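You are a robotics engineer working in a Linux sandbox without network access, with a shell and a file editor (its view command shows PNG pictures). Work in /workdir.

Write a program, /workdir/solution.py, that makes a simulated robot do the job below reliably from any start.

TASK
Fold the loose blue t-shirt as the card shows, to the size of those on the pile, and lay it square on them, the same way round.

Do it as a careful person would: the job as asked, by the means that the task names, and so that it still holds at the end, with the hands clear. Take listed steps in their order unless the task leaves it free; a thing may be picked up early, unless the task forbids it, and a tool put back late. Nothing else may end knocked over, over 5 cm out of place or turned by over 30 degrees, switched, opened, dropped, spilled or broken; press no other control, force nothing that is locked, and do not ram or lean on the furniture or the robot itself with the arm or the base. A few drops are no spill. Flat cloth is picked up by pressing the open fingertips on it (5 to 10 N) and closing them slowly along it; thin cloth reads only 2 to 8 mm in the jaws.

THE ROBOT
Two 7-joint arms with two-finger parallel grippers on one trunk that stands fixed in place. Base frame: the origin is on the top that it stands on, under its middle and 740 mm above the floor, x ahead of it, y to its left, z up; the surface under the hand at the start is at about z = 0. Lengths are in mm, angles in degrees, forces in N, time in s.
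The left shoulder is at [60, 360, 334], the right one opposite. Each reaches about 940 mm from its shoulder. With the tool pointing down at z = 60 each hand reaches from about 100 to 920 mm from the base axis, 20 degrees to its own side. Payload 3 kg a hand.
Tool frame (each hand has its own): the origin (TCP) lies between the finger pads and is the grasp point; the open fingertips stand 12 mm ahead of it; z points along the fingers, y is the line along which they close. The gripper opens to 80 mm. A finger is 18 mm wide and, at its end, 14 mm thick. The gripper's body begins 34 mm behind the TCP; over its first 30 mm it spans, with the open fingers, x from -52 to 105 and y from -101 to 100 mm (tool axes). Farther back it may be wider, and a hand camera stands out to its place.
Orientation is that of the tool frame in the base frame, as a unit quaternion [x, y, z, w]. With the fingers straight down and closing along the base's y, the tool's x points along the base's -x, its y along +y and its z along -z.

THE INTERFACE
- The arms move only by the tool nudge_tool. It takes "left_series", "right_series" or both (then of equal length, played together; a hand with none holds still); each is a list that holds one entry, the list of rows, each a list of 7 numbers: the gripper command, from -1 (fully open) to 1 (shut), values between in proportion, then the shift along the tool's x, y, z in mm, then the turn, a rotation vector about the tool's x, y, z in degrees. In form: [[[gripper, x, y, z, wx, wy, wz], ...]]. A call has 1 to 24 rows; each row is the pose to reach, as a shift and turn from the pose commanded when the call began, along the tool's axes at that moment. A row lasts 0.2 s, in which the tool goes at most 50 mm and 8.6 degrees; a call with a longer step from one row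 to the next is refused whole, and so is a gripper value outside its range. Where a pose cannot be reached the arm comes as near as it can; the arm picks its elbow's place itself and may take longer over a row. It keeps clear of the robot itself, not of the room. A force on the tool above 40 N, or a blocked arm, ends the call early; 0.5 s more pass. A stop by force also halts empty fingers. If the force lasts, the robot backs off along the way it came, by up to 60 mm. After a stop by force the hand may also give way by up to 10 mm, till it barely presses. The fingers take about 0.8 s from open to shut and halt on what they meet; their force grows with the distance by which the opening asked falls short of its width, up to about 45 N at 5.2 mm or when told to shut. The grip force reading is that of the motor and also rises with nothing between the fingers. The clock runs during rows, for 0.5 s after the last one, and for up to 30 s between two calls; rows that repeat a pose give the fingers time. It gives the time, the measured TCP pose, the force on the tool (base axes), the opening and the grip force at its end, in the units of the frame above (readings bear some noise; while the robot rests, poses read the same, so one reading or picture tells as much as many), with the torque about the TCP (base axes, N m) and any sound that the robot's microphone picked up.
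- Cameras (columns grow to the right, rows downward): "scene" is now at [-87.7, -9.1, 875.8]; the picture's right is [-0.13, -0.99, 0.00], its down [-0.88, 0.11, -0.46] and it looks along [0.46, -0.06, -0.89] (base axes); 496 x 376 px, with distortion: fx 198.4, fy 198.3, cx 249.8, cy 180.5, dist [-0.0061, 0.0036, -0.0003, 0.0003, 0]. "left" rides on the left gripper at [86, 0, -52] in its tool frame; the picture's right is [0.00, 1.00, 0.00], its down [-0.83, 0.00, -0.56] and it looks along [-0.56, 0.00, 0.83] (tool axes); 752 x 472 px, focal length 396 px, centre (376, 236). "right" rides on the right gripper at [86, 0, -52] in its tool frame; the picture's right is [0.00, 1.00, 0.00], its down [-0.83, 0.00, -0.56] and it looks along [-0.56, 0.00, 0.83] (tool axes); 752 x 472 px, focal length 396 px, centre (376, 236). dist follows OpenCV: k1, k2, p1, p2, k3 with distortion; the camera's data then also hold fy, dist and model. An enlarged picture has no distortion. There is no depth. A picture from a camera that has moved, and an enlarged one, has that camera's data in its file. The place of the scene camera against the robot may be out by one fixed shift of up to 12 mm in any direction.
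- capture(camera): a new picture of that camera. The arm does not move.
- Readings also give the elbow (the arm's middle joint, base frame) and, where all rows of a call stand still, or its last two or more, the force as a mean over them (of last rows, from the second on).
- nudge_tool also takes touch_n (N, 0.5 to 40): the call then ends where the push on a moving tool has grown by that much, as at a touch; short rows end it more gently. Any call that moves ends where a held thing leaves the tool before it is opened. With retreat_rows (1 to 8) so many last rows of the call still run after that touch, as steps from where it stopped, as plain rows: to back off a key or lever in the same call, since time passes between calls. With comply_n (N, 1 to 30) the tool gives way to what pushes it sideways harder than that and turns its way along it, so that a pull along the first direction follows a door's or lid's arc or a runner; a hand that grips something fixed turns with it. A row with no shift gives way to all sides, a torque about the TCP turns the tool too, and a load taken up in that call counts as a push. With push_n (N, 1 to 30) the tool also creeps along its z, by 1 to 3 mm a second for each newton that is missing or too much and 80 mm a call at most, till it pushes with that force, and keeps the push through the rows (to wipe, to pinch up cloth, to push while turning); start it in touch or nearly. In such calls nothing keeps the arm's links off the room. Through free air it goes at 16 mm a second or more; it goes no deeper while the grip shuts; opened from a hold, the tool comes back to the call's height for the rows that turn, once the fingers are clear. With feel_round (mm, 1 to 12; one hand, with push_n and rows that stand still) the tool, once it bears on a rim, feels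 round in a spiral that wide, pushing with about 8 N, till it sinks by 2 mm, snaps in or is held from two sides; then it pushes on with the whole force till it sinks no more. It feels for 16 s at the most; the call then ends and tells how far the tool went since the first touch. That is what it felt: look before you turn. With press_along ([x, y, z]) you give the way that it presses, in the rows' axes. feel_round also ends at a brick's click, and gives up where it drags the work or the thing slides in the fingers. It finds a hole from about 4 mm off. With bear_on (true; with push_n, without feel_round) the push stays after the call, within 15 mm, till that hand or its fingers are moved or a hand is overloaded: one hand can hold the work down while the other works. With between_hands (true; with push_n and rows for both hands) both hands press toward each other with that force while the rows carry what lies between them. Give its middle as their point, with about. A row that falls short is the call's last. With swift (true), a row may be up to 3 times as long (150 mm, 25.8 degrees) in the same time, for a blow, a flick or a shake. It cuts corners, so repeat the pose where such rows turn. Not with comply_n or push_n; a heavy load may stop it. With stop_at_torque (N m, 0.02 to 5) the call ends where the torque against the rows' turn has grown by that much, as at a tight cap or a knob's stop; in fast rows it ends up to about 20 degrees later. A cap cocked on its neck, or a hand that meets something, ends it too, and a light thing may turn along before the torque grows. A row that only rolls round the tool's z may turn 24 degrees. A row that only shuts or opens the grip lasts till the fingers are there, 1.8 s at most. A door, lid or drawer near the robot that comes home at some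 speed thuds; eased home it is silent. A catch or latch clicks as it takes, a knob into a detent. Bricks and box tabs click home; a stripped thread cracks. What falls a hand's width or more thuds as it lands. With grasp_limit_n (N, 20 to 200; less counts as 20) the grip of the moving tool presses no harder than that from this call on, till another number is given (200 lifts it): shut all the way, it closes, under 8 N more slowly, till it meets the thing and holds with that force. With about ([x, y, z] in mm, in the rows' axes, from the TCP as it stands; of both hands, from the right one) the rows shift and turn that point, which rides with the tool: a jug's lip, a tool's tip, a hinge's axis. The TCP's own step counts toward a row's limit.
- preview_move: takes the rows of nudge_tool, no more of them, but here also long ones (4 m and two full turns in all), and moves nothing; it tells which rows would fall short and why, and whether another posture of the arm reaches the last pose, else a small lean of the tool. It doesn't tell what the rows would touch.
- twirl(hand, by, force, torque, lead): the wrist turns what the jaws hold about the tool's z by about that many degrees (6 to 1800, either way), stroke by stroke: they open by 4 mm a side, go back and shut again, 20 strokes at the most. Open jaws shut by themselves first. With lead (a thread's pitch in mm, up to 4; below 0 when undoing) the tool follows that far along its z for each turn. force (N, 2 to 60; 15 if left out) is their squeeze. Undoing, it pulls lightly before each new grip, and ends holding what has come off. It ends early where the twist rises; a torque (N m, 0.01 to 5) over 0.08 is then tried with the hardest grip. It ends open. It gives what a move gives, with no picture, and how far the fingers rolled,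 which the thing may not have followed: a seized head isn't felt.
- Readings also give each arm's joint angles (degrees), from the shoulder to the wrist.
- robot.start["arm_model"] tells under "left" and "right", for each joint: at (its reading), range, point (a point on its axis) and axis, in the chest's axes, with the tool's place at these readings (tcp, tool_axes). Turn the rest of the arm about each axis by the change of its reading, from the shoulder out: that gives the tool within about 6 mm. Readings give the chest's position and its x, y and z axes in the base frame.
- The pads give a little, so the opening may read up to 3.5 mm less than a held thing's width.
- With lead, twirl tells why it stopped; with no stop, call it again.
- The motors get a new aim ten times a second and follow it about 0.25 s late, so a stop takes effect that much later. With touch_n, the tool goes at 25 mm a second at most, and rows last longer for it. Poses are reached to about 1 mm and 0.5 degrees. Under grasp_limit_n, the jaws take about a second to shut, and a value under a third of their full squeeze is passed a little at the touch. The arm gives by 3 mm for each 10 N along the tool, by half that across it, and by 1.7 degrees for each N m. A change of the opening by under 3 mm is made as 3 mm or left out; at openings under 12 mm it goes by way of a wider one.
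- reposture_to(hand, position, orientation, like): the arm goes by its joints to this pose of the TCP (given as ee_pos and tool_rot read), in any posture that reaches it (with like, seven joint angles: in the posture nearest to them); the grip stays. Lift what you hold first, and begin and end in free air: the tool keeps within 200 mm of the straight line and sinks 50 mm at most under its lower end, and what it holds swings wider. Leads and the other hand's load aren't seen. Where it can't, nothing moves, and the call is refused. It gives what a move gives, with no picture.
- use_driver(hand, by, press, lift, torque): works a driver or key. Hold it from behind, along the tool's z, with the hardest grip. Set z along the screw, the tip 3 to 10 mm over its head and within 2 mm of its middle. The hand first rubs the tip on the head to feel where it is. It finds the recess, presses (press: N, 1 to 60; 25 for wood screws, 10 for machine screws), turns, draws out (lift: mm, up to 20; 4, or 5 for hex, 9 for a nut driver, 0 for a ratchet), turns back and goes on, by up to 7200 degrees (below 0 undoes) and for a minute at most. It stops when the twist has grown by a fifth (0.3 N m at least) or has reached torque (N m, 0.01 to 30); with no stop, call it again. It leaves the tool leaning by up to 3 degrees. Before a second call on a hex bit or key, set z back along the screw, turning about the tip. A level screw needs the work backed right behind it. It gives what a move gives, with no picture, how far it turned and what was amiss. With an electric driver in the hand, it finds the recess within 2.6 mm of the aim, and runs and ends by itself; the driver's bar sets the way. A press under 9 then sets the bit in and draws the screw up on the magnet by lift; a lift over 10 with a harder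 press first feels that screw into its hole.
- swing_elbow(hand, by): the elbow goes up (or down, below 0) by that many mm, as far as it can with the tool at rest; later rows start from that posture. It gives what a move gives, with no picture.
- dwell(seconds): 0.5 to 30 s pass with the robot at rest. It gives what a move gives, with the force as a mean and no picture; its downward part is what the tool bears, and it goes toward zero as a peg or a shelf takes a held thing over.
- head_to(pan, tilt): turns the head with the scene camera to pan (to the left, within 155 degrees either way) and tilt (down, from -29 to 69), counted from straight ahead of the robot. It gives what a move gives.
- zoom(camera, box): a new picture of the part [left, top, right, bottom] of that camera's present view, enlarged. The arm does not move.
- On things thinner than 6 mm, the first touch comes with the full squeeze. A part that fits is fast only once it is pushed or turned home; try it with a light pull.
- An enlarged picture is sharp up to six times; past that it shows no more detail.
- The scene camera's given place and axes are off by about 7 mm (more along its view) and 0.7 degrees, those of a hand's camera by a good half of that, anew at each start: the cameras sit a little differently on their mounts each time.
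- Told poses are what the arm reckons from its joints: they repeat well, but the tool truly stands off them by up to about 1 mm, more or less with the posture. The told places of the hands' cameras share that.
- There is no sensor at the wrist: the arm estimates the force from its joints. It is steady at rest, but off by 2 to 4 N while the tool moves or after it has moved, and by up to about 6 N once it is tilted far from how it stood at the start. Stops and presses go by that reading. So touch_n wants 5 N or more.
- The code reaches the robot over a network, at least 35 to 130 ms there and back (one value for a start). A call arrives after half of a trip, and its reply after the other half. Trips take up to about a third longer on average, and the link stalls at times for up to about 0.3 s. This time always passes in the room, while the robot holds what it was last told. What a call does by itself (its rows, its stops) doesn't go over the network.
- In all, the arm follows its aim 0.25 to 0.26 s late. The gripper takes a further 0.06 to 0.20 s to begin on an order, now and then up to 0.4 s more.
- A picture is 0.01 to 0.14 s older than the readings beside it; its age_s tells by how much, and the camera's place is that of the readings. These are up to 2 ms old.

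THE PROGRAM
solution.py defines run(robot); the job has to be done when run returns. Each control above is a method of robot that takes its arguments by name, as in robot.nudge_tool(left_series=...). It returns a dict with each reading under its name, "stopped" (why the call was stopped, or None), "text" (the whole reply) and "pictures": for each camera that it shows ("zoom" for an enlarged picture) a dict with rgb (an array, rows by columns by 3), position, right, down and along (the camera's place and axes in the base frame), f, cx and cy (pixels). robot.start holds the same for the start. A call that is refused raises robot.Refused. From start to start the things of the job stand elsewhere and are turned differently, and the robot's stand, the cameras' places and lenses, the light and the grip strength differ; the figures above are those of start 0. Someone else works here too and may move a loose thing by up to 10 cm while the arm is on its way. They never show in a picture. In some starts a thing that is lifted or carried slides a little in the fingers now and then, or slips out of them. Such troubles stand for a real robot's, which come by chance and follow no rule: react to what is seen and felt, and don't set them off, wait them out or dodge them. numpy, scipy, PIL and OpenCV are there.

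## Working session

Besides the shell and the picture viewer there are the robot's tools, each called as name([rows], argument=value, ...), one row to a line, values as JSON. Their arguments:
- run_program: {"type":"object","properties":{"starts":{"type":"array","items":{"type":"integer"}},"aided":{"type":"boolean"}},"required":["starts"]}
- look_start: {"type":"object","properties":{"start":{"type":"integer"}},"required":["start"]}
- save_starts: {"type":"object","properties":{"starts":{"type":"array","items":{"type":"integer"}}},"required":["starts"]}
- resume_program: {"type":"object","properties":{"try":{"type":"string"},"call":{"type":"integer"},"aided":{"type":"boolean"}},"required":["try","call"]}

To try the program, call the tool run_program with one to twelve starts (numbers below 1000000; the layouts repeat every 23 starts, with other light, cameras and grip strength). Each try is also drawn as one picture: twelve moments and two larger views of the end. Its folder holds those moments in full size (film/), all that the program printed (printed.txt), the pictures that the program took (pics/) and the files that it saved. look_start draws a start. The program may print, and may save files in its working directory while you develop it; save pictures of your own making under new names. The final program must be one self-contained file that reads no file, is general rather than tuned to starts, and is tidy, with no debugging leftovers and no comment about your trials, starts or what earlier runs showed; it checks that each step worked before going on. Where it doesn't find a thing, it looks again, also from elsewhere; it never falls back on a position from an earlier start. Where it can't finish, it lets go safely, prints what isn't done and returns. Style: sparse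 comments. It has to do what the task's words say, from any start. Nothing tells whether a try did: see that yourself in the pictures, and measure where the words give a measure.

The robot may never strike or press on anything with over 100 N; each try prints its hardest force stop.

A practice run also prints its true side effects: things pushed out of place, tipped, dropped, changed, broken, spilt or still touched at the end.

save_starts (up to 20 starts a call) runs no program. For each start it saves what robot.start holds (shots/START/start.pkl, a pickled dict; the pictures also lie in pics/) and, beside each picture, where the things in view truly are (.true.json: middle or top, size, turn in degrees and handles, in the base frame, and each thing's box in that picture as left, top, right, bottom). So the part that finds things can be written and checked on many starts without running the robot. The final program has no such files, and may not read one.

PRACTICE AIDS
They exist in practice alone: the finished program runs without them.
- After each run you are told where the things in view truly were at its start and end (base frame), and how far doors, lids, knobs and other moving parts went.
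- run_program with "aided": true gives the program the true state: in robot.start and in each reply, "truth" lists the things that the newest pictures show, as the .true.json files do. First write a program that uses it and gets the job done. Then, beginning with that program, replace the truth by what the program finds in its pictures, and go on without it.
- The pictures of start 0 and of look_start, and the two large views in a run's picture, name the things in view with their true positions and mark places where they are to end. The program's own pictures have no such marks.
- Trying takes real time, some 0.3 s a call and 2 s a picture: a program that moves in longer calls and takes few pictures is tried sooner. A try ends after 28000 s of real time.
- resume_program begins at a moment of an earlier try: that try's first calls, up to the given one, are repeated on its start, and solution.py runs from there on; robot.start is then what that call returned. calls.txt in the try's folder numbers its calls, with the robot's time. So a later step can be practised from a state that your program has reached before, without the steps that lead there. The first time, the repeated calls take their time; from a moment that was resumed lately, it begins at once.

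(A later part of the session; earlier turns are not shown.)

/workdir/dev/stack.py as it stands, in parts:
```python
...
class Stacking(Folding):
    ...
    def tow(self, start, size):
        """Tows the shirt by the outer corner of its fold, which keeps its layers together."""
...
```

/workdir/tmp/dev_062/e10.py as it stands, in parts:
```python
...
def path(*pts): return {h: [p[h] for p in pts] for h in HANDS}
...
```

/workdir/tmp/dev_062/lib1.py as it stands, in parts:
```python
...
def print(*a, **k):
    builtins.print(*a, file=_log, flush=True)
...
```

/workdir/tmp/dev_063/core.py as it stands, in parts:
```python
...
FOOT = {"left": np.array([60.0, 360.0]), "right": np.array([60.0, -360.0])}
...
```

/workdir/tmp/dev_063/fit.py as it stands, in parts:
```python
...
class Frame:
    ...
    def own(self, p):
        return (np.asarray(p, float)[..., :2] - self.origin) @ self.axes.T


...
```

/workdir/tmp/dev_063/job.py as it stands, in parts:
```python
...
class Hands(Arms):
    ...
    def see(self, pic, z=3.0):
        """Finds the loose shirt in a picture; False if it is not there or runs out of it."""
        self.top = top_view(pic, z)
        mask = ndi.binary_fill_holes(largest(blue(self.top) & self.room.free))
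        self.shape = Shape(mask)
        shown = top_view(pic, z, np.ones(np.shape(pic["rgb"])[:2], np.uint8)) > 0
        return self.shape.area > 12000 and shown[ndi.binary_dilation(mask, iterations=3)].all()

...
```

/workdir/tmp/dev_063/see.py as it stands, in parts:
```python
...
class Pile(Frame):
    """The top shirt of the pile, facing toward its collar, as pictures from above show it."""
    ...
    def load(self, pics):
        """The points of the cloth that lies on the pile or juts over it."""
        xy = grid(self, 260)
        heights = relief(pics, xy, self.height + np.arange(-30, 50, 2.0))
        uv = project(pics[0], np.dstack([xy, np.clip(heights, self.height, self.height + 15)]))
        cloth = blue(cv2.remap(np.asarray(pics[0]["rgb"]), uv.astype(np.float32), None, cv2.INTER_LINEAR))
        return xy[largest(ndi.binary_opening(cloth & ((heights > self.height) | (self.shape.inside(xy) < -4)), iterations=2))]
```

```bash
cd /workdir && cat dev/spread.py dev/fold.py; cat dev/main.py dev/dbg.py; cat tmp/t66.py tmp/t65.py dev/land.py
```

```text
# The hanging shirt is drawn out along the table between these distances from the robot.
NEAREST, FARTHEST, COLLAR_Y = 100.0, 650.0, -15.0
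# The robot's seconds after which it does not begin anew.
PATIENCE = 1800


class Spreading(Hands):
    """Step 1 of the card: the shirt ends flat and face down, with its hem by the wall."""

    def spread(self):
        sides, tried = itertools.cycle((90, 180, 135, 225, 45, 180, 270)), [None]
        while self.now["t"] < PATIENCE:
            turn = len(tried) - 1  # DEV
            self.tag = f"s{turn}"  # DEV
            self.look(near=self.shape is None)
            body, hem = self.hem()
            frame = body or self.shoulders()
            face_up = frame and self.print_shows(frame, 190 if body else 110)
            sleeves = frame and self.sleeve_tips(frame, face_up)
            ready = body and not face_up and abs(wrap(body.heading)) < 90
            log(self.now["t"], "STATE", turn, "area", self.shape.area / AREA, "up", face_up, "body", body and round(body.heading), "frame", frame and round(frame.heading), "sleeves", bool(sleeves))  # DEV
            sketch(self, f"s{turn}", body, None if body else frame, list(hem or ()) + list(sleeves or ())[:1])  # DEV
            if ready and self.lies_flat(body):
                return
            try:
                if ready and tried[-1] != "hem":
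                    tried.append("hem")
                    self.hang_by_hem(hem, body)
                elif sleeves and tried[-1] != "sleeves" and abs(wrap(heading(sleeves[0] - sleeves[1]) - 90)) < 60:
                    tried.append("sleeves")
                    self.hang_by_sleeves(sleeves)
                elif sleeves and tried[-2:] != ["lead"] * 2:
                    tried.append("lead")
                    self.open_out(sleeves[0], unit(sleeves[0] - sleeves[1]))
                else:
                    tried.append("corner")
                    self.open_out(*self.corner(next(sides)))
            except (Trouble, self.robot.Refused) as trouble:
                log(self.now["t"], "TROUBLE", str(trouble)[:200])  # DEV
                self.set_down()
        raise Trouble("the shirt does not come to lie flat")

    def print_shows(self, frame, start):
        top = cv2.GaussianBlur(self.top.astype(np.float32), (0, 0), 0.7)
        red, inner = top[..., 0] / (top[..., 2] + 5), self.shape.depth > 12
        v, u = frame.own(points(inner & (red > np.median(red[inner]) + 0.2))).T
        return bool(((np.abs(v) < 80) & (u > start) & (u < 320)).sum() * CELL ** 2 > 400)

    def hem(self):
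        """The place of the lower body, if it lies open, and the hem's corners on its sides +1 and -1."""
        found = [(0.0, None, None)]
        for body in self.shape.fits(BODY, AHEAD, 2) + self.shape.fits(BODY, np.add(AHEAD, 180), 2):
            corners = [self.shape.tip(body.table(HALF[-2] * [s, 1]), np.array([s, 0.8]) @ body.axes, 70) for s in (1, -1)]
            off = np.abs(self.shape.inside(body.table(BODY[0])))
            wings = self.shape.inside(body.table([(s * 185, u) for s in (1, -1) for u in range(90, 200, 10)])).reshape(2, -1).max(1)
            log("  hem", body.heading, np.percentile(off, [50, 80, 100]), wings)  # DEV
            if all(c is not None for c in corners) and np.percentile(off, 80) < 20 and off.max() < 60 and wings.min() > -12:
                found.append((self.shape.agreement(body, BODY, 12).mean() + 0.01 * np.minimum(wings, 10).sum(), body, corners))
        return max(found, key=lambda f: f[0])[1:]

    def shoulders(self):
        """The place of collar and shoulders, if they lie open between the sleeves."""
        middle = np.abs(TOP[0][:, 0]) < 140
        frames = [self.shape.refine(f, TOP) for f in self.shape.fits(SHIRT) + self.shape.fits(TOP)]
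        found = [(self.shape.agreement(f, TOP)[middle].mean(), f) for f in frames if self.sleeve_tips(f, False)]
        log("  shoulders", [round(float(f[0]), 2) for f in found])  # DEV
        return max([(0.7, None)] + found, key=lambda f: f[0])[1]

    def sleeve_tips(self, frame, face_up):
        """Both sleeve tips, or None; with the first in the left hand, the shirt hangs facing the robot."""
        sides = (-1, 1) if face_up else (1, -1)
        tips = [self.shape.tip(frame.table([s * 245, 115]), s * frame.side, 85) for s in sides]
        return tips if all(t is not None for t in tips) and dist(*tips) > 400 and self.shape.area > 0.45 * AREA else None

    def lies_flat(self, body):
        top = self.shape.refine(self.shape.fits(SHIRT, AHEAD)[0], TOP)
        shoulders = np.abs(self.shape.inside(top.table(TOP[0][np.abs(TOP[0][:, 0]) < 110]))).max()
        hem = np.abs(self.shape.inside(body.table([(v, HALF[-1, 1]) for v in range(-110, 111, 20)]))).max()
        across, short = body.own(top.origin)
        log("  flat", shoulders, hem, across, short, wrap(top.heading - body.heading))  # DEV
        return (abs(wrap(body.heading)) < 14 and abs(wrap(top.heading - body.heading)) < 7 and self.shape.area > 0.85 * AREA
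                and shoulders < 26 and hem < 14 and abs(across) < 35 and -35 < short < 20)

    def corner(self, toward):
        """A sharp corner that the left hand reaches, on one side of the cloth if there is one."""
        def worth(corner):
            p, out, sharp = corner
            margin = self.room.turn("left", [at(p - 16 * out, 14)], either_way("left", p, out))[1]
            return 0.5 * sharp + unit(p - self.shape.points.mean(0)) @ along(toward) - 3 * (margin < 0)
        return max(self.shape.corners(), key=worth)[:2]

    def open_out(self, p, out):
        """Hangs the shirt by one corner, then by that and the one that hung lowest."""
        log("OPEN_OUT", p, out)  # DEV
        self.take({"left": Spot(p, out, out, inset=16, opening=44, thick=3.5)}, {"left": either_way("left", p, out)})
        foot, head = np.array([270, max(self.room.right, -110)]), np.array([self.wall - 190, 0.0])
        head[1] = foot[1] + np.sqrt(570 ** 2 - (head - foot)[0] ** 2)
        way = unit(head - foot)
        yaw = {"left": heading(way) - 90}
        self.go({"left": (at(self.pos("left") + [40 * (p[0] < 200), 0, 0], 150),)})
        self.carry([{"left": at(foot, 620)}], yaw, smooth=True)
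        self.carry([{"left": at(foot + s * way, z)} for s, z in ((0, 545), (60, 515), (490, 100), (570, 30))], yaw)
        self.station({"right": (at(foot + [70, 0], 430), (0, -20))})
        self.see(self.picture("right"))
        keep(self, "rope")  # DEV
        p = max((c[0] for c in self.shape.corners()), key=lambda c: dist(c, head))
        out = unit(p - head)
        sketch(self, "rope", marks=[p])  # DEV
        self.take({"right": Spot(p, out, out, thick=3)}, {"right": near_yaw(heading(out) + 90)})
        end = self.wall - 92
        start = max(end - 395, 255)
        self.lay_wide([(start, 420)], [(start, 365), (start + 50, 333), (end - 110, 130), (end, 24)])

    def hang_by_sleeves(self, tips):
        """Lays the shirt out toward the robot, which leaves its hem smooth by the wall."""
        log("SLEEVES", np.array(tips))  # DEV
        spots = {h: Spot(p, p - q, p - q, inset=14, opening=40, thick=3) for h, p, q in zip(HANDS, tips, tips[::-1])}
        self.take(spots, dict.fromkeys(HANDS, near_yaw(heading(tips[0] - tips[1]) - 90, (15, 30, 45))))
        start = self.wall - 105
        end = max(start - 345, 285)
        self.lay_wide([(start, 430)], [(start, 375), (start - 50, 340), (end + 80, 130), (end, 45)])

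    def lay_wide(self, hang, lay):
        """Lifts two far corners and lays out what hangs between them; the ways are lists of (x, z)."""
        span = min(self.raise_pair(100) - 4, 500)
        y = max(self.room.right + span / 2, 0)
        log("  span", span)  # DEV
        for way in ([(340, 430)] + hang, lay):
            self.carry([pair(x, y, z, span) for x, z in way], dict.fromkeys(HANDS, 0), smooth=True)
        self.let_go()

    def hang_by_hem(self, corners, body):
        """Lifts the shirt clear by its hem and draws it out along the table, clear of the card."""
        log("HEM", np.array(corners))  # DEV
        spots = {h: Spot(p, SIDE[h] * body.side, SIDE[h] * body.side + body.down) for h, p in zip(HANDS, corners)}
        self.take(spots, dict.fromkeys(HANDS, near_yaw(body.heading, (10, 20))))
        span, far = self.raise_pair(70) + 6, min(self.wall - 66, FARTHEST)
        slope = (self.room.middle - COLLAR_Y) / (far - NEAREST)
        down = float(np.degrees(np.arctan(slope)))
        end = far - slope * span / 2
        early = max(end - NEAREST - 465, 0)
        ways = [[(end - 90, 250), (end - 60, 495)],
                [(end - 60, 495), (NEAREST, 495)],
                [(NEAREST, 462), (NEAREST + early + 55, 410), (end - 110, 130), (end, 24)]]
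        log("  span", span)  # DEV
        for way in ways:
            self.carry([pair(x, COLLAR_Y + slope * (x - NEAREST), z, span, down) for x, z in way], dict.fromkeys(HANDS, down), smooth=True)
        self.let_go()

    def raise_pair(self, z):
        self.lift(HANDS, z)
        return dist(*map(self.pos, HANDS))


# Where the first fold line runs at the sleeve and at the hem, and how far the second is from the edge that it leaves.
FIRST_LINE, SECOND_LINE = np.array([90.0, 101.0]), np.array([198.0, 210.0])
SLEEVE, HEM = 100.0, 440.0
# The last fold: share of the way, height, yaw and lean of the hands.
ROLL = [(0.14, 65, 118, 20), (0.45, 100, 85, 10), (0.72, 115, 55, 12), (0.92, 56, 42, 16), (0.97, 41, 39, 17), (1, 32, 37, 18)]
# The least distance at which the two hands do not touch at its end.
ROLL_SPAN = 161
# The collar half is laid this far to the left and beyond the hem, since it slides back when the shirt is towed.
AHEAD_OF_TOW = (8, 14)
# The way into its postures: hand, place, turn and joints. With the left elbow far out, the two wrists keep apart.
POSTURES = [("left", (300, -55, 345), (-68, -19), (-28, 12, 93, 114, -12, 86, 2)),
            ("left", (310, 120, 230), (-135, 26), (-77, 72, 103, 157, -48, 64, -62)),
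            ("right", (310, -120, 230), (135, 26), (43, -16, -8, 160, 32, 47, -125))]


class Folding(Spreading):
    """Steps 2 to 4 of the card."""

    def fold(self):
        top = self.shape.refine(self.shape.fits(SHIRT, AHEAD)[0], TOP)
        frame = Frame(top.origin, heading(self.hem()[0].table(HALF[-1]) - top.origin))
        self.fold_side(frame, 1, FIRST_LINE)
        self.fold_side(frame, -1, SECOND_LINE - [self.edge_at(frame, 1, u) for u in (SLEEVE, HEM)])
        self.fold_over()

    def edge_at(self, frame, side, u):
        own = frame.own(self.shape.points)
        return (side * own[np.abs(own[:, 1] - u) < 12, 0]).max(initial=0)

    def length(self, frame):
        own = frame.own(self.shape.points)
        return np.percentile(own[np.abs(own[:, 0]) < 60, 1], 99.7)

    def retry(self, step, done, what):
        """Does a step, and again if the shirt has stayed as it was."""
        for _ in range(3):
            before = self.shape.area
            try:
                step()
            except Trouble as trouble:
                log(self.now["t"], "TROUBLE", str(trouble)[:200])  # DEV
                self.set_down()
            self.tag = "side" if "side" in what else "pack"  # DEV
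            self.look()
            sketch(self, self.tag)  # DEV
            if done():
                return
            if abs(self.shape.area / before - 1) > 0.05:
                break
        raise Trouble(what + " did not come out neat")

    def fold_side(self, frame, side, lines):
        def straight():
            stations = np.arange(60, 460, 20)
            off = np.array([self.edge_at(frame, side, u) for u in stations]) - np.interp(stations, (SLEEVE, HEM), lines)
            log("  edges", lines, *[np.array([self.edge_at(frame, s, u) for u in (60, 100, 160, 245, 340, 440)]) for s in (1, -1)], self.length(frame))  # DEV
            return np.abs(off).max() < 30
        self.retry(lambda: self.turn_in(frame, side, lines), straight, "a side's fold")

    def turn_in(self, frame, side, lines):
        """Folds one side in: the arm on that side takes the hem's corner, the other the sleeve."""
        own, other = HANDS[::side]
        out, to_tip = side * frame.side, np.array([side * 0.95, -0.1]) @ frame.axes
        sleeve = self.shape.tip(frame.table([side * 230, 100]), to_tip, 75)
        corner = self.shape.tip(frame.table([side * 165, self.length(frame)]), out + frame.down, 70)
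        if sleeve is None or corner is None:
            raise Trouble("the side is not there")
        spots = {other: Spot(sleeve, out, to_tip, inset=14, thick=3), own: Spot(corner, out, out + frame.down, inset=10)}
        spots[own].limit = self.wall - 56 - max(-130 * out[0], 0)
        yaws = dict.fromkeys(HANDS, {frame.heading: 0})
        self.go({own: (at(corner - 70 * frame.down + 30 * out, 400), (frame.heading, 0)),
                 other: (at(frame.table([-side * 130, 130]), 300), (frame.heading, 0))})
        self.upright(HANDS)
        self.take({other: spots[other]}, yaws, [np.clip((sleeve[0] - 250) / 4, 0, 12)], via=at(frame.table([0, 130]), 130))
        self.take({own: spots[own]}, yaws, (0, 6, 12))
        ways = {}
        for (h, spot), line in zip(spots.items(), lines):
            grip = self.pos(h)[:2]
            beyond = side * frame.own(grip - spot.shift)[0] - line
            ways[h] = self.arch(grip, grip - 2 * beyond * out, 22 if side > 0 else 28)
        self.carry([{h: ways[h][i] for h in HANDS} for i in range(4)], dict.fromkeys(HANDS, frame.heading), None, step=30)
        self.let_go()

    @staticmethod
    def arch(start, goal, end):
        """A pointed arch, on which the flap stays slack and does not pull at its fold."""
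        top = 16 + 0.4 * dist(start, goal)
        return [at(start + (goal - start) * t, z) for t, z in ((0.25, 8 + top / 2), (0.5, top), (0.75, (top + end) / 2), (1, end))]

    def fold_over(self):
        def square():
            frame, size = box_frame(self.shape.points, 0)
            face_up = self.print_shows(Frame(frame.table([0, size[1] / 2]), frame.heading + 180), 110)
            log("PACK", size, self.shape.area / size.prod(), face_up)  # DEV
            return np.abs(size - SIZE + 5).max() < TOLERANCE and self.shape.area > 0.88 * size.prod() and face_up
        self.retry(self.collar_to_hem, square, "the last fold")

    def strip(self):
        """The middle line of the shirt with its sides in, from the collar tips on."""
        frame = box_frame(self.shape.points, 0)[0]
        frame = Frame(frame.table([0, frame.own(self.shape.points)[:, 1].min()]), frame.heading)
        us = np.arange(60, 450, 30)
        slope, v = np.polyfit(us, [(self.edge_at(frame, 1, u) - self.edge_at(frame, -1, u)) / 2 for u in us], 1)
        return Frame(frame.table([v, 0]), frame.heading + np.degrees(slope))

    def collar_to_hem(self):
        """Rolls the collar half over onto the hem half, low enough to keep the sleeves shut in."""
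        frame, spots = self.strip(), {}
< truncated lines 265-274 >
...their postures")
        yaws = {"left": min(frame.heading, 3) - 135, "right": frame.heading + 135}
        self.go({h: (s.above(), (yaws[h], 26), jaws(s.opening)) for h, s in spots.items()}, rest=1)
        self.grasp(spots, [26])
        shift = np.mean([s.shift for s in spots.values()], 0)
        starts = np.array([self.pos(h)[:2] for h in HANDS])
        v, u = frame.own(starts - shift).T
        v = v.mean() + np.array([1, -1]) * ROLL_SPAN / 2
        goals = frame.table(np.c_[v, self.length(frame) - u] + AHEAD_OF_TOW) + shift
        limits = self.wall - 62 + np.array([1.45, -1.45]) * frame.heading
        goals -= frame.down * max((goals[:, 0] - limits).max(), 0)
        log("  span", dist(*starts), v, u, self.length(frame), goals, limits)  # DEV
        self.go({h: [(at(p + t * (goal - p), z), (frame.heading - yaw * SIDE[h], lean)) for t, z, yaw, lean in ROLL]
                 for h, p, goal in zip(HANDS, starts, goals)}, step=45)
        self.holding(HANDS)
        self.let_go()


def run(robot):
    try: Job(robot).work()
    except Exception: log("CRASH", traceback.format_exc()[-900:])
import time, builtins, pickle, traceback
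T0 = time.time()
def log(*a):
    with open("log.txt", "a") as f: builtins.print(*[np.round(x, 1).tolist() if isinstance(x, np.ndarray) else (round(float(x), 2) if isinstance(x, (float, np.floating)) else x) for x in a], file=f)
def trace(s, part, options):
    r = s.now
    with open("trace.txt", "a") as f:
        f.write(f"{r['t']} w{time.time()-T0:.0f} n{len(next(iter(part.values())))} {options} " + " | ".join(f"{h[0]} {r[h+'_ee_pos']} e{np.round(s.measured(h)-s.aim[h][:6],0).tolist()} q{[round(v) for v in r[h+'_joint angles']]} w{r[h+'_grip_width']} g{r[h+'_gripper_force']} F{r[h+'_wrist_force']}" for h in part) + "\n")
    if r["stopped"] and "as much as was asked" not in r["stopped"]: log(r["t"], "STOP", r["stopped"][:120])
    for h in part:
        if (dist(s.measured(h), s.aim[h][:6]) > 8 and not options) or h + " hand out of reach" in r["text"]: log(r["t"], "SHORT", h, s.measured(h), "aim", s.aim[h][:6], r[h + "_joint angles"], " / ".join(l[-90:] for l in r["text"].split("\n") if h + " hand out of" in l)[:300])
def shirt_truth(r):
    for t in (r.get("truth") or []):
        if t["name"] == "blue t-shirt": return t
_n = [0]
def save(top, tag, marks=(), t=None, lines=(), crop=(50, 560)):
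    im = top[:, :, ::-1].copy()
    for l in lines: cv2.polylines(im, [np.round(map_px(l) * 16).astype(np.int32)], True, (0, 255, 255), 1, cv2.LINE_AA, 4)
    for p in marks: cv2.circle(im, tuple(int(round(v)) for v in map_px(p)), 3, (0, 0, 255), -1)
    if t:
        log("   truth", [[int(v) for v in p] for p in t["own_corners"] + [t["neck"]]], "top", t["top_z"], "corners", [[int(v) for v in p[:2]] for p in t["corners"]])
        for p, s in zip(t["own_corners"] + [t["neck"]], ["H1", "H2", "S1", "S2", "N"]):
            q = tuple(int(round(v)) for v in map_px(p)); cv2.circle(im, q, 2, (0, 255, 0), -1); cv2.putText(im, s, q, 0, 0.4, (0, 255, 0), 1)
    _n[0] += 1
    cv2.imwrite(f"v{_n[0]:02d}_{tag}.png", im[:400 if crop[1] < 600 else None, crop[0]:crop[1]])
def which(robot):
    xs = [549.7,572.2,484.4,509.5,484.8,549.0,551.6,556.5,534.3,576.9,522.3,636.5,558.0,601.2,601.6,549.6,524.6,514.8,551.5,569.3,607.2,554.9,516.5]
    return int(np.argmin(np.abs(np.array(xs) - robot.start["left_ee_pos"][0])))

def keep(j, tag):
    _n[0] += 1
    pickle.dump(dict(pic=j.pic, truth=j.reply.get("truth"), wall=j.room.wall, card=(j.room.card.origin, j.room.card.heading)), open(f"k{_n[0]:02d}_{tag}.pkl", "wb"))
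def sketch(j, tag, frame=None, top=None, marks=(), lines=(), crop=(50, 560)):
    full = np.vstack([HALF, HALF[::-1] * [-1, 1]]); _n[0] -= 1
    save(j.top, tag, marks, shirt_truth(j.reply), list(lines) + ([frame.table(full)] if frame else []) + ([top.table(full[full[:, 1] < 60])] if top else []), crop)
def fresh(tag):
    import os
    return next(f"{tag}{i}.pkl" for i in range(99) if not os.path.exists(f"{tag}{i}.pkl"))
import sys; sys.argv=sys.argv[:1]
exec(open('/workdir/dev/land.py').read())
D=[dict(f=d['f'][5:].replace('start',''),p=d['p'],y=np.mean(d['e']),m=d['c'].mean(0)) for d in pickle.load(open('tmp/landings.pkl','rb'))]
diff=[]
for (f,n),d in DB.items():
    s=sides(d['own']); y=s[:,0].mean(); m=np.array([s[:2,1].mean(),s[2:,1].mean()]); t=next((t for t in d['truth'] or [] if t['name']=='blue t-shirt'),None)
    if t:
        c=Frame(*d['p']['pile'][:2]).own(t['corners']); c=np.array([c[np.argmax(c@np.array(k))] for k in ((-1,-1),(1,-1),(1,1),(-1,1))])
        diff.append((y-np.mean([-heading(c[1]-c[0]), -(heading(c[2]-c[1])-90), -heading(c[2]-c[3]), -(heading(c[3]-c[0])-90)]),*(m-c.mean(0))))
    D.append(dict(f=f[5:].replace('start',''),p=d['p'],y=y,m=m,s=s))
print('own-truth',np.mean(diff,0).round(1),np.std(diff,0).round(1))
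def sim(d,hitch,SK,w=.5):
    p=d['p']; hand=p['hand']; S=Frame(*p['start']); P=Frame(*p['pile'][:2])
    path=resample(hand,6.0); left=np.arange(len(path))[::-1]*6.0; H=hitch(left)
    a0=a=heading(w*unit(hand[0]-S.origin)+(1-w)*unit(np.array([-100,-116])@S.axes))-SK
    for s,l in zip(np.diff(path,axis=0),H): a+=np.degrees(perp(along(a))@s/l)
    return S.heading+a-a0-P.heading
y=np.array([d['y'] for d in D])
if __name__=='__main__':
  for K,x0 in (((70,170),(168,72)),((0,100,200,350),(168,140,80,72)),((0,),(100,)),((0,250),(160,80))):
    r=least_squares(lambda x:np.r_[np.array([sim(d,lambda l:np.interp(l,K,x[1:]),x[0]) for d in D])-y,0.02*(x[1:]-x0)],[5,*x0],x_scale=[1]+[10]*len(x0)); res=-r.fun[:len(D)]; print(K,r.x.round(1),res.std().round(2))
    if len(K)==4: keep=res
  for d,a,b in sorted(zip(D,y,keep),key=lambda e:e[0]['p']['pile'][1]):
    h=d['p']['hand']; P=Frame(*d['p']['pile'][:2]); path=resample(h,6.0); dirs=[wrap(heading(path[-k]-path[-k-2])-P.heading) for k in (1,12,25,40,60)]
    print(d['f'],'L',int(d['f'].split('_')[1])%23,'ph',round(P.heading),P.origin.round().tolist(),'y',round(a,1),'res',round(b,1),'dirs',np.round(dirs).tolist(),d['m'].round().tolist())
exec(open('/workdir/dev/off.py').read()); import pickle,os
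T=lambda d:next((t for t in d['truth'] or [] if t['name']=='blue t-shirt'),None)
for f in sorted(glob.glob('runs/06[02]_start*')):
    ks=sorted(glob.glob(f+'/k*.pkl')); i=next((i for i,k in enumerate(ks) if 'side' in k),None)
    if i is None or not os.path.exists(f+'/tow0.pkl') or i+2>=len(ks): continue
    t=T(pickle.load(open(ks[i-1],'rb'))); c=np.array(t['own_corners'])[:,:2]; n=np.array(t['neck'][:2])
    F=Frame(c[:2].mean(0),heading(c[2:].mean(0)-c[:2].mean(0))); s=f[5:]+f' flat neck v {F.own(n)[0]:.0f}'
    for k in ks[i+1:i+3]:
        t=T(pickle.load(open(k,'rb'))); c=np.array(t['corners'])[:,:2]; m,_,a=cv2.minAreaRect(c.astype(np.float32)); B=Frame(m,wrap(a,90)); s+=f" | {k[-8:-4]} neck {B.own(t['neck']).round()} top {t['top_z']}"
    d=pickle.load(open(f+'/tow0.pkl','rb')); t=T(d); P=Frame(*d['pile'][:2]); c=np.array(t['corners'])[:,:2]; m,_,a=cv2.minAreaRect(c.astype(np.float32)); B=Frame(m,P.heading+wrap(a-P.heading,90))
    print(s,'| landed',B.own(t['neck']).round(),'top',t['top_z']-62)
print(t)
# collects landings (own perception) into tmp/land.pkl
exec(open('/workdir/dev/off.py').read()); exec(open('/workdir/dev/see.py').read()); exec(open('/workdir/dev/tow.py').read()); import pickle,os,re
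DB=pickle.load(open('/workdir/tmp/land.pkl','rb')) if os.path.exists('/workdir/tmp/land.pkl') else {}
for f in sorted(glob.glob('runs/06*_start*')+glob.glob('runs/07*_start*')+glob.glob('runs/08*_start*')):
    if not os.path.exists(f+'/plan0.pkl') or not os.path.exists(f+'/pile.pkl'): continue
    L=[l for l in open(f+'/log.txt').read().split('\n') if not l.startswith('   END')]; n=-1; k=0; pile=None
    ev=[l for l in L if re.search('^TOW|LANDED|^FETCH|ROUND',l)]
    for i,l in enumerate(ev):
        if l.startswith('TOW'):
            n+=1
            if (f,n) in DB or i+1>=len(ev) or 'LANDED' not in ev[i+1]: continue
            pile=pile or Pile(pickle.load(open(f+'/pile.pkl','rb'))['pics'])
            d=pickle.load(open(f+f'/tow{k}.pkl','rb')); p=pickle.load(open(f+f'/plan{n}.pkl','rb'))
            dots=pile.load(d['pics']); P=Frame(*p['pile'][:2]); DB[f,n]=dict(p=p,own=P.own(dots).astype(np.float32),truth=d['truth'],k=k)
        elif 'LANDED' in l or l.startswith('FETCH'): k+=1
pickle.dump(DB,open('/workdir/tmp/land.pkl','wb'))
def sides(own):
    H=cv2.convexHull(own)[:,0]; v,u=resample(np.vstack([H,H[:1]]).astype(float),2.0).T; out=[]
    for a,b,s,rng in ((u,v,1,(-85,85)),(u,v,-1,(-85,85)),(v,u,-1,(-70,70)),(v,u,1,(-70,70))):
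        t=np.arange(*rng,6.)+(a.max()+a.min())/2; e=np.array([(s*b[abs(a-x)<3.1]).max(initial=0)*s for x in t]); m,c=np.polyfit(t,e,1)
        out.append((np.degrees(np.arctan(m))*(1 if a is u else -1),c))
    return np.array(out)
if __name__=='__main__' and len(sys.argv)>1:
  for (f,n),d in DB.items():
    s=sides(d['own']); print(f[5:].replace('start',''),n,'L',int(f.split('start')[1])%23,'ph',round(d['p']['pile'][1]),'ang',s[:,0].round().tolist(),'mean',s[:,0].mean().round(1),'c',d['own'].mean(0).round().tolist(),'edges',s[:,1].round().tolist())
```

```bash
cd /workdir && sed -n 100,116p dev/fold.py; cat dev/off.py; ls runs/067_start123; cat runs/067_start123/printed.txt | tail -20; grep -lE "still touch" runs/*/* 2>/dev/null | head -20
```

```text
    def strip(self):
        """The middle line of the shirt with its sides in, from the collar tips on."""
        frame = box_frame(self.shape.points, 0)[0]
        frame = Frame(frame.table([0, frame.own(self.shape.points)[:, 1].min()]), frame.heading)
        us = np.arange(60, 450, 30)
        slope, v = np.polyfit(us, [(self.edge_at(frame, 1, u) - self.edge_at(frame, -1, u)) / 2 for u in us], 1)
        return Frame(frame.table([v, 0]), frame.heading + np.degrees(slope))

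    def collar_to_hem(self):
        """Rolls the collar half over onto the hem half, low enough to keep the sleeves shut in."""
        frame, spots = self.strip(), {}
        for h, side in SIDE.items():
            v = self.edge_at(frame, side, 70)
            p = self.shape.edge(frame.table([side * (v - 16), 35]), -frame.down, 60)
            if p is None:
                raise Trouble("the shoulder is not there")
            spots[h] = Spot(p + np.array([side * 16, 4]) @ frame.axes, np.array([side, -1]) @ frame.axes, inset=10, opening=40, thick=4.5)
import json, sys, glob
exec(open("/workdir/dev/core.py").read()); exec(open("/workdir/dev/fit.py").read()); exec(open("/workdir/dev/room.py").read())
def load(path):
    d = json.load(open(path[:-4] + '.json'))
    d = d.get('camera', d) if 'position' not in d else d
    pic = {k: (np.array(v) if isinstance(v, list) else v) for k, v in d.items()}
    pic['rgb'] = cv2.imread(path)[:, :, ::-1].copy()
    return pic
calls.txt
film
film.png
k01_s0.pkl
k02_rope.pkl
k03_s1.pkl
k04_s2.pkl
k05_s3.pkl
k06_side.pkl
k07_side.pkl
k08_pack.pkl
log.txt
pics
pile.pkl
plan0.pkl
printed.txt
solution.py
tow0.pkl
tow1.pkl
tow2.pkl
tow3.pkl
tow4.pkl
tow5.pkl
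trace.txt
v01_s0.png
v02_rope.png
v03_s1.png
v04_s2.png
v05_s3.png
v06_side.png
v07_side.png
v08_pack.png
Done: the shirt lies folded and square on the pile.
```

```bash
cd /workdir && cat > tmp/t68.py <<'E'
exec(open('/workdir/dev/off.py').read()); exec(open('/workdir/dev/see.py').read()); exec(open('/workdir/dev/tow.py').read()); import pickle,os,re
out=[]
for f in sorted(glob.glob('runs/06[0237]_start*')):
    T=sorted(glob.glob(f+'/tow*.pkl'),key=lambda s:int(re.findall(r'tow(\d+)',s)[0]))
    if not T or not os.path.exists(f+'/pile.pkl'): continue
    pile=Pile(pickle.load(open(f+'/pile.pkl','rb'))['pics'])
    d=pickle.load(open(T[-1],'rb')); dots=pile.load(d['pics'])
    if len(dots)<100: continue
    r=np.linalg.norm(dots-FOOT['right'],axis=1); rp=np.linalg.norm(pile.shape.points-FOOT['right'],axis=1).min()
    t=next((t for t in d['truth'] or [] if t['name']=='blue t-shirt'),None)
    tr=np.linalg.norm(np.array(t['corners'])[:,:2]-FOOT['right'],axis=1).min() if t else np.nan
    out.append((rp,f[5:],int(f.split('start')[1])%23,round(r.min()),round(tr,0),pile.own(FOOT['right']).round(),pile.own(dots[r.argmin()]).round(),pile.own(dots).min(0).round(),pile.own(dots).max(0).round()))
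for o in sorted(out,key=lambda o:o[0]): print(round(o[0]),*o[1:])
E
time python tmp/t68.py
```

```text
99 062_start100 8 93 96.0 [ 168. -169.] [  96. -110.] [-106. -126.] [108. 120.]
104 067_start123 8 89 88.0 [ 171. -174.] [ 100. -120.] [ -98. -124.] [122. 114.]
105 063_start1018 6 116 nan [ 187. -152.] [  78. -112.] [-114. -128.] [110. 120.]
106 063_start1020 8 111 nan [ 171. -174.] [ 94. -94.] [-120. -124.] [102. 124.]
106 060_start80 11 94 99.0 [ 200. -113.] [108. -94.] [-108. -124.] [118. 126.]
106 063_start1023 11 98 nan [ 200. -109.] [ 102. -110.] [-104. -126.] [110. 112.]
108 067_start126 11 94 97.0 [ 202. -113.] [110. -94.] [-110. -122.] [116. 124.]
108 060_start75 6 115 117.0 [ 188. -154.] [  78. -122.] [-106. -128.] [118. 122.]
111 063_start1033 21 98 nan [ 186. -165.] [  96. -126.] [-100. -132.] [114. 116.]
111 060_start72 3 104 105.0 [ 198. -135.] [  96. -116.] [-108. -120.] [124. 124.]
112 067_start136 21 99 104.0 [ 185. -167.] [  98. -120.] [-102. -126.] [110. 114.]
113 062_start99 7 100 146.0 [216.   7.] [116.  18.] [-100. -128.] [116. 122.]
114 063_start1015 3 121 nan [ 205. -129.] [ 88. -98.] [-114. -124.] [100. 120.]
115 067_start122 7 108 156.0 [218.  10.] [110.  10.] [-112. -126.] [110. 120.]
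115 062_start113 21 122 115.0 [ 187. -168.] [  78. -114.] [-114. -124.] [104. 124.]
121 063_start1030 18 111 nan [224.   8.] [114.  -6.] [-110. -122.] [114. 122.]
124 060_start87 18 131 161.0 [227.  10.] [96. 14.] [-114. -116.] [ 98. 128.]
128 063_start1012 0 117 nan [231.  39.] [114.  48.] [-102. -138.] [114. 116.]
128 067_start128 13 118 164.0 [230.  -2.] [112.  -2.] [-104. -128.] [114. 114.]
130 060_start69 0 136 192.0 [235.  38.] [100.  56.] [-126. -122.] [100. 136.]
131 067_start131 16 129 156.0 [229. -45.] [100. -46.] [-106. -128.] [112. 106.]
131 062_start108 16 125 145.0 [229. -48.] [106. -26.] [-106. -126.] [114. 116.]
131 062_start105 13 125 156.0 [234.  -2.] [110.  14.] [-110. -126.] [116. 120.]
132 062_start97 5 123 150.0 [232. -41.] [110. -26.] [-100. -122.] [118. 118.]
134 067_start120 5 136 154.0 [234. -40.] [ 98. -38.] [-112. -120.] [100. 128.]
135 062_start112 20 142 146.0 [ 227. -121.] [ 92. -76.] [-118. -118.] [110. 124.]
137 060_start71 2 124 127.0 [ 158. -225.] [  90. -122.] [-102. -126.] [106. 118.]
140 063_start1014 2 145 nan [ 163. -227.] [  86. -104.] [-122. -112.] [ 96. 132.]
142 067_start125 10 132 130.0 [ 223. -156.] [  96. -120.] [-108. -128.] [108. 118.]
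146 060_start79 10 139 134.0 [ 228. -157.] [  98. -108.] [-100. -114.] [112. 126.]
148 062_start93 1 140 169.0 [247. -47.] [116.   2.] [-108. -128.] [122. 116.]
148 067_start116 1 147 180.0 [248. -49.] [104. -18.] [-106. -128.] [114. 118.]
149 067_start129 14 153 163.0 [245. -80.] [ 98. -38.] [-104. -118.] [108. 128.]
150 063_start1026 14 153 nan [249. -75.] [ 96. -60.] [-108. -126.] [106. 124.]
152 067_start132 17 145 143.0 [ 244. -119.] [ 100. -106.] [-110. -122.] [102. 124.]
153 060_start83 14 161 165.0 [250. -78.] [ 92. -48.] [-110. -110.] [100. 126.]
156 062_start109 17 168 165.0 [ 250. -120.] [ 84. -92.] [-114. -120.] [106. 120.]
159 060_start78 9 161 183.0 [261.  -3.] [100.  -4.] [-112. -124.] [102. 136.]
162 063_start1027 15 165 nan [263. -11.] [100.  16.] [-106. -126.] [102. 118.]
164 063_start1021 9 151 nan [266.  -5.] [116.  16.] [ -96. -134.] [116. 116.]
164 062_start107 15 155 207.0 [266. -11.] [112.  12.] [-108. -126.] [116. 116.]
175 062_start96 4 186 188.0 [ 270. -102.] [  84. -104.] [-120. -128.] [110. 122.]
177 067_start119 4 184 192.0 [ 272. -105.] [ 90. -72.] [-118. -120.] [102. 128.]
181 060_start81 12 186 188.0 [278. -94.] [ 92. -86.] [-110. -124.] [112. 126.]
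184 063_start1024 12 187 nan [280. -93.] [ 94. -74.] [-110. -128.] [106. 120.]
241 062_start114 22 241 243.0 [ 328. -153.] [  92. -104.] [-114. -124.] [102. 116.]
261 060_start88 19 268 278.0 [364.  18.] [96. 18.] [-120. -116.] [ 98. 128.]
real	0m24.202s
user	0m21.795s
sys	0m1.035s
```

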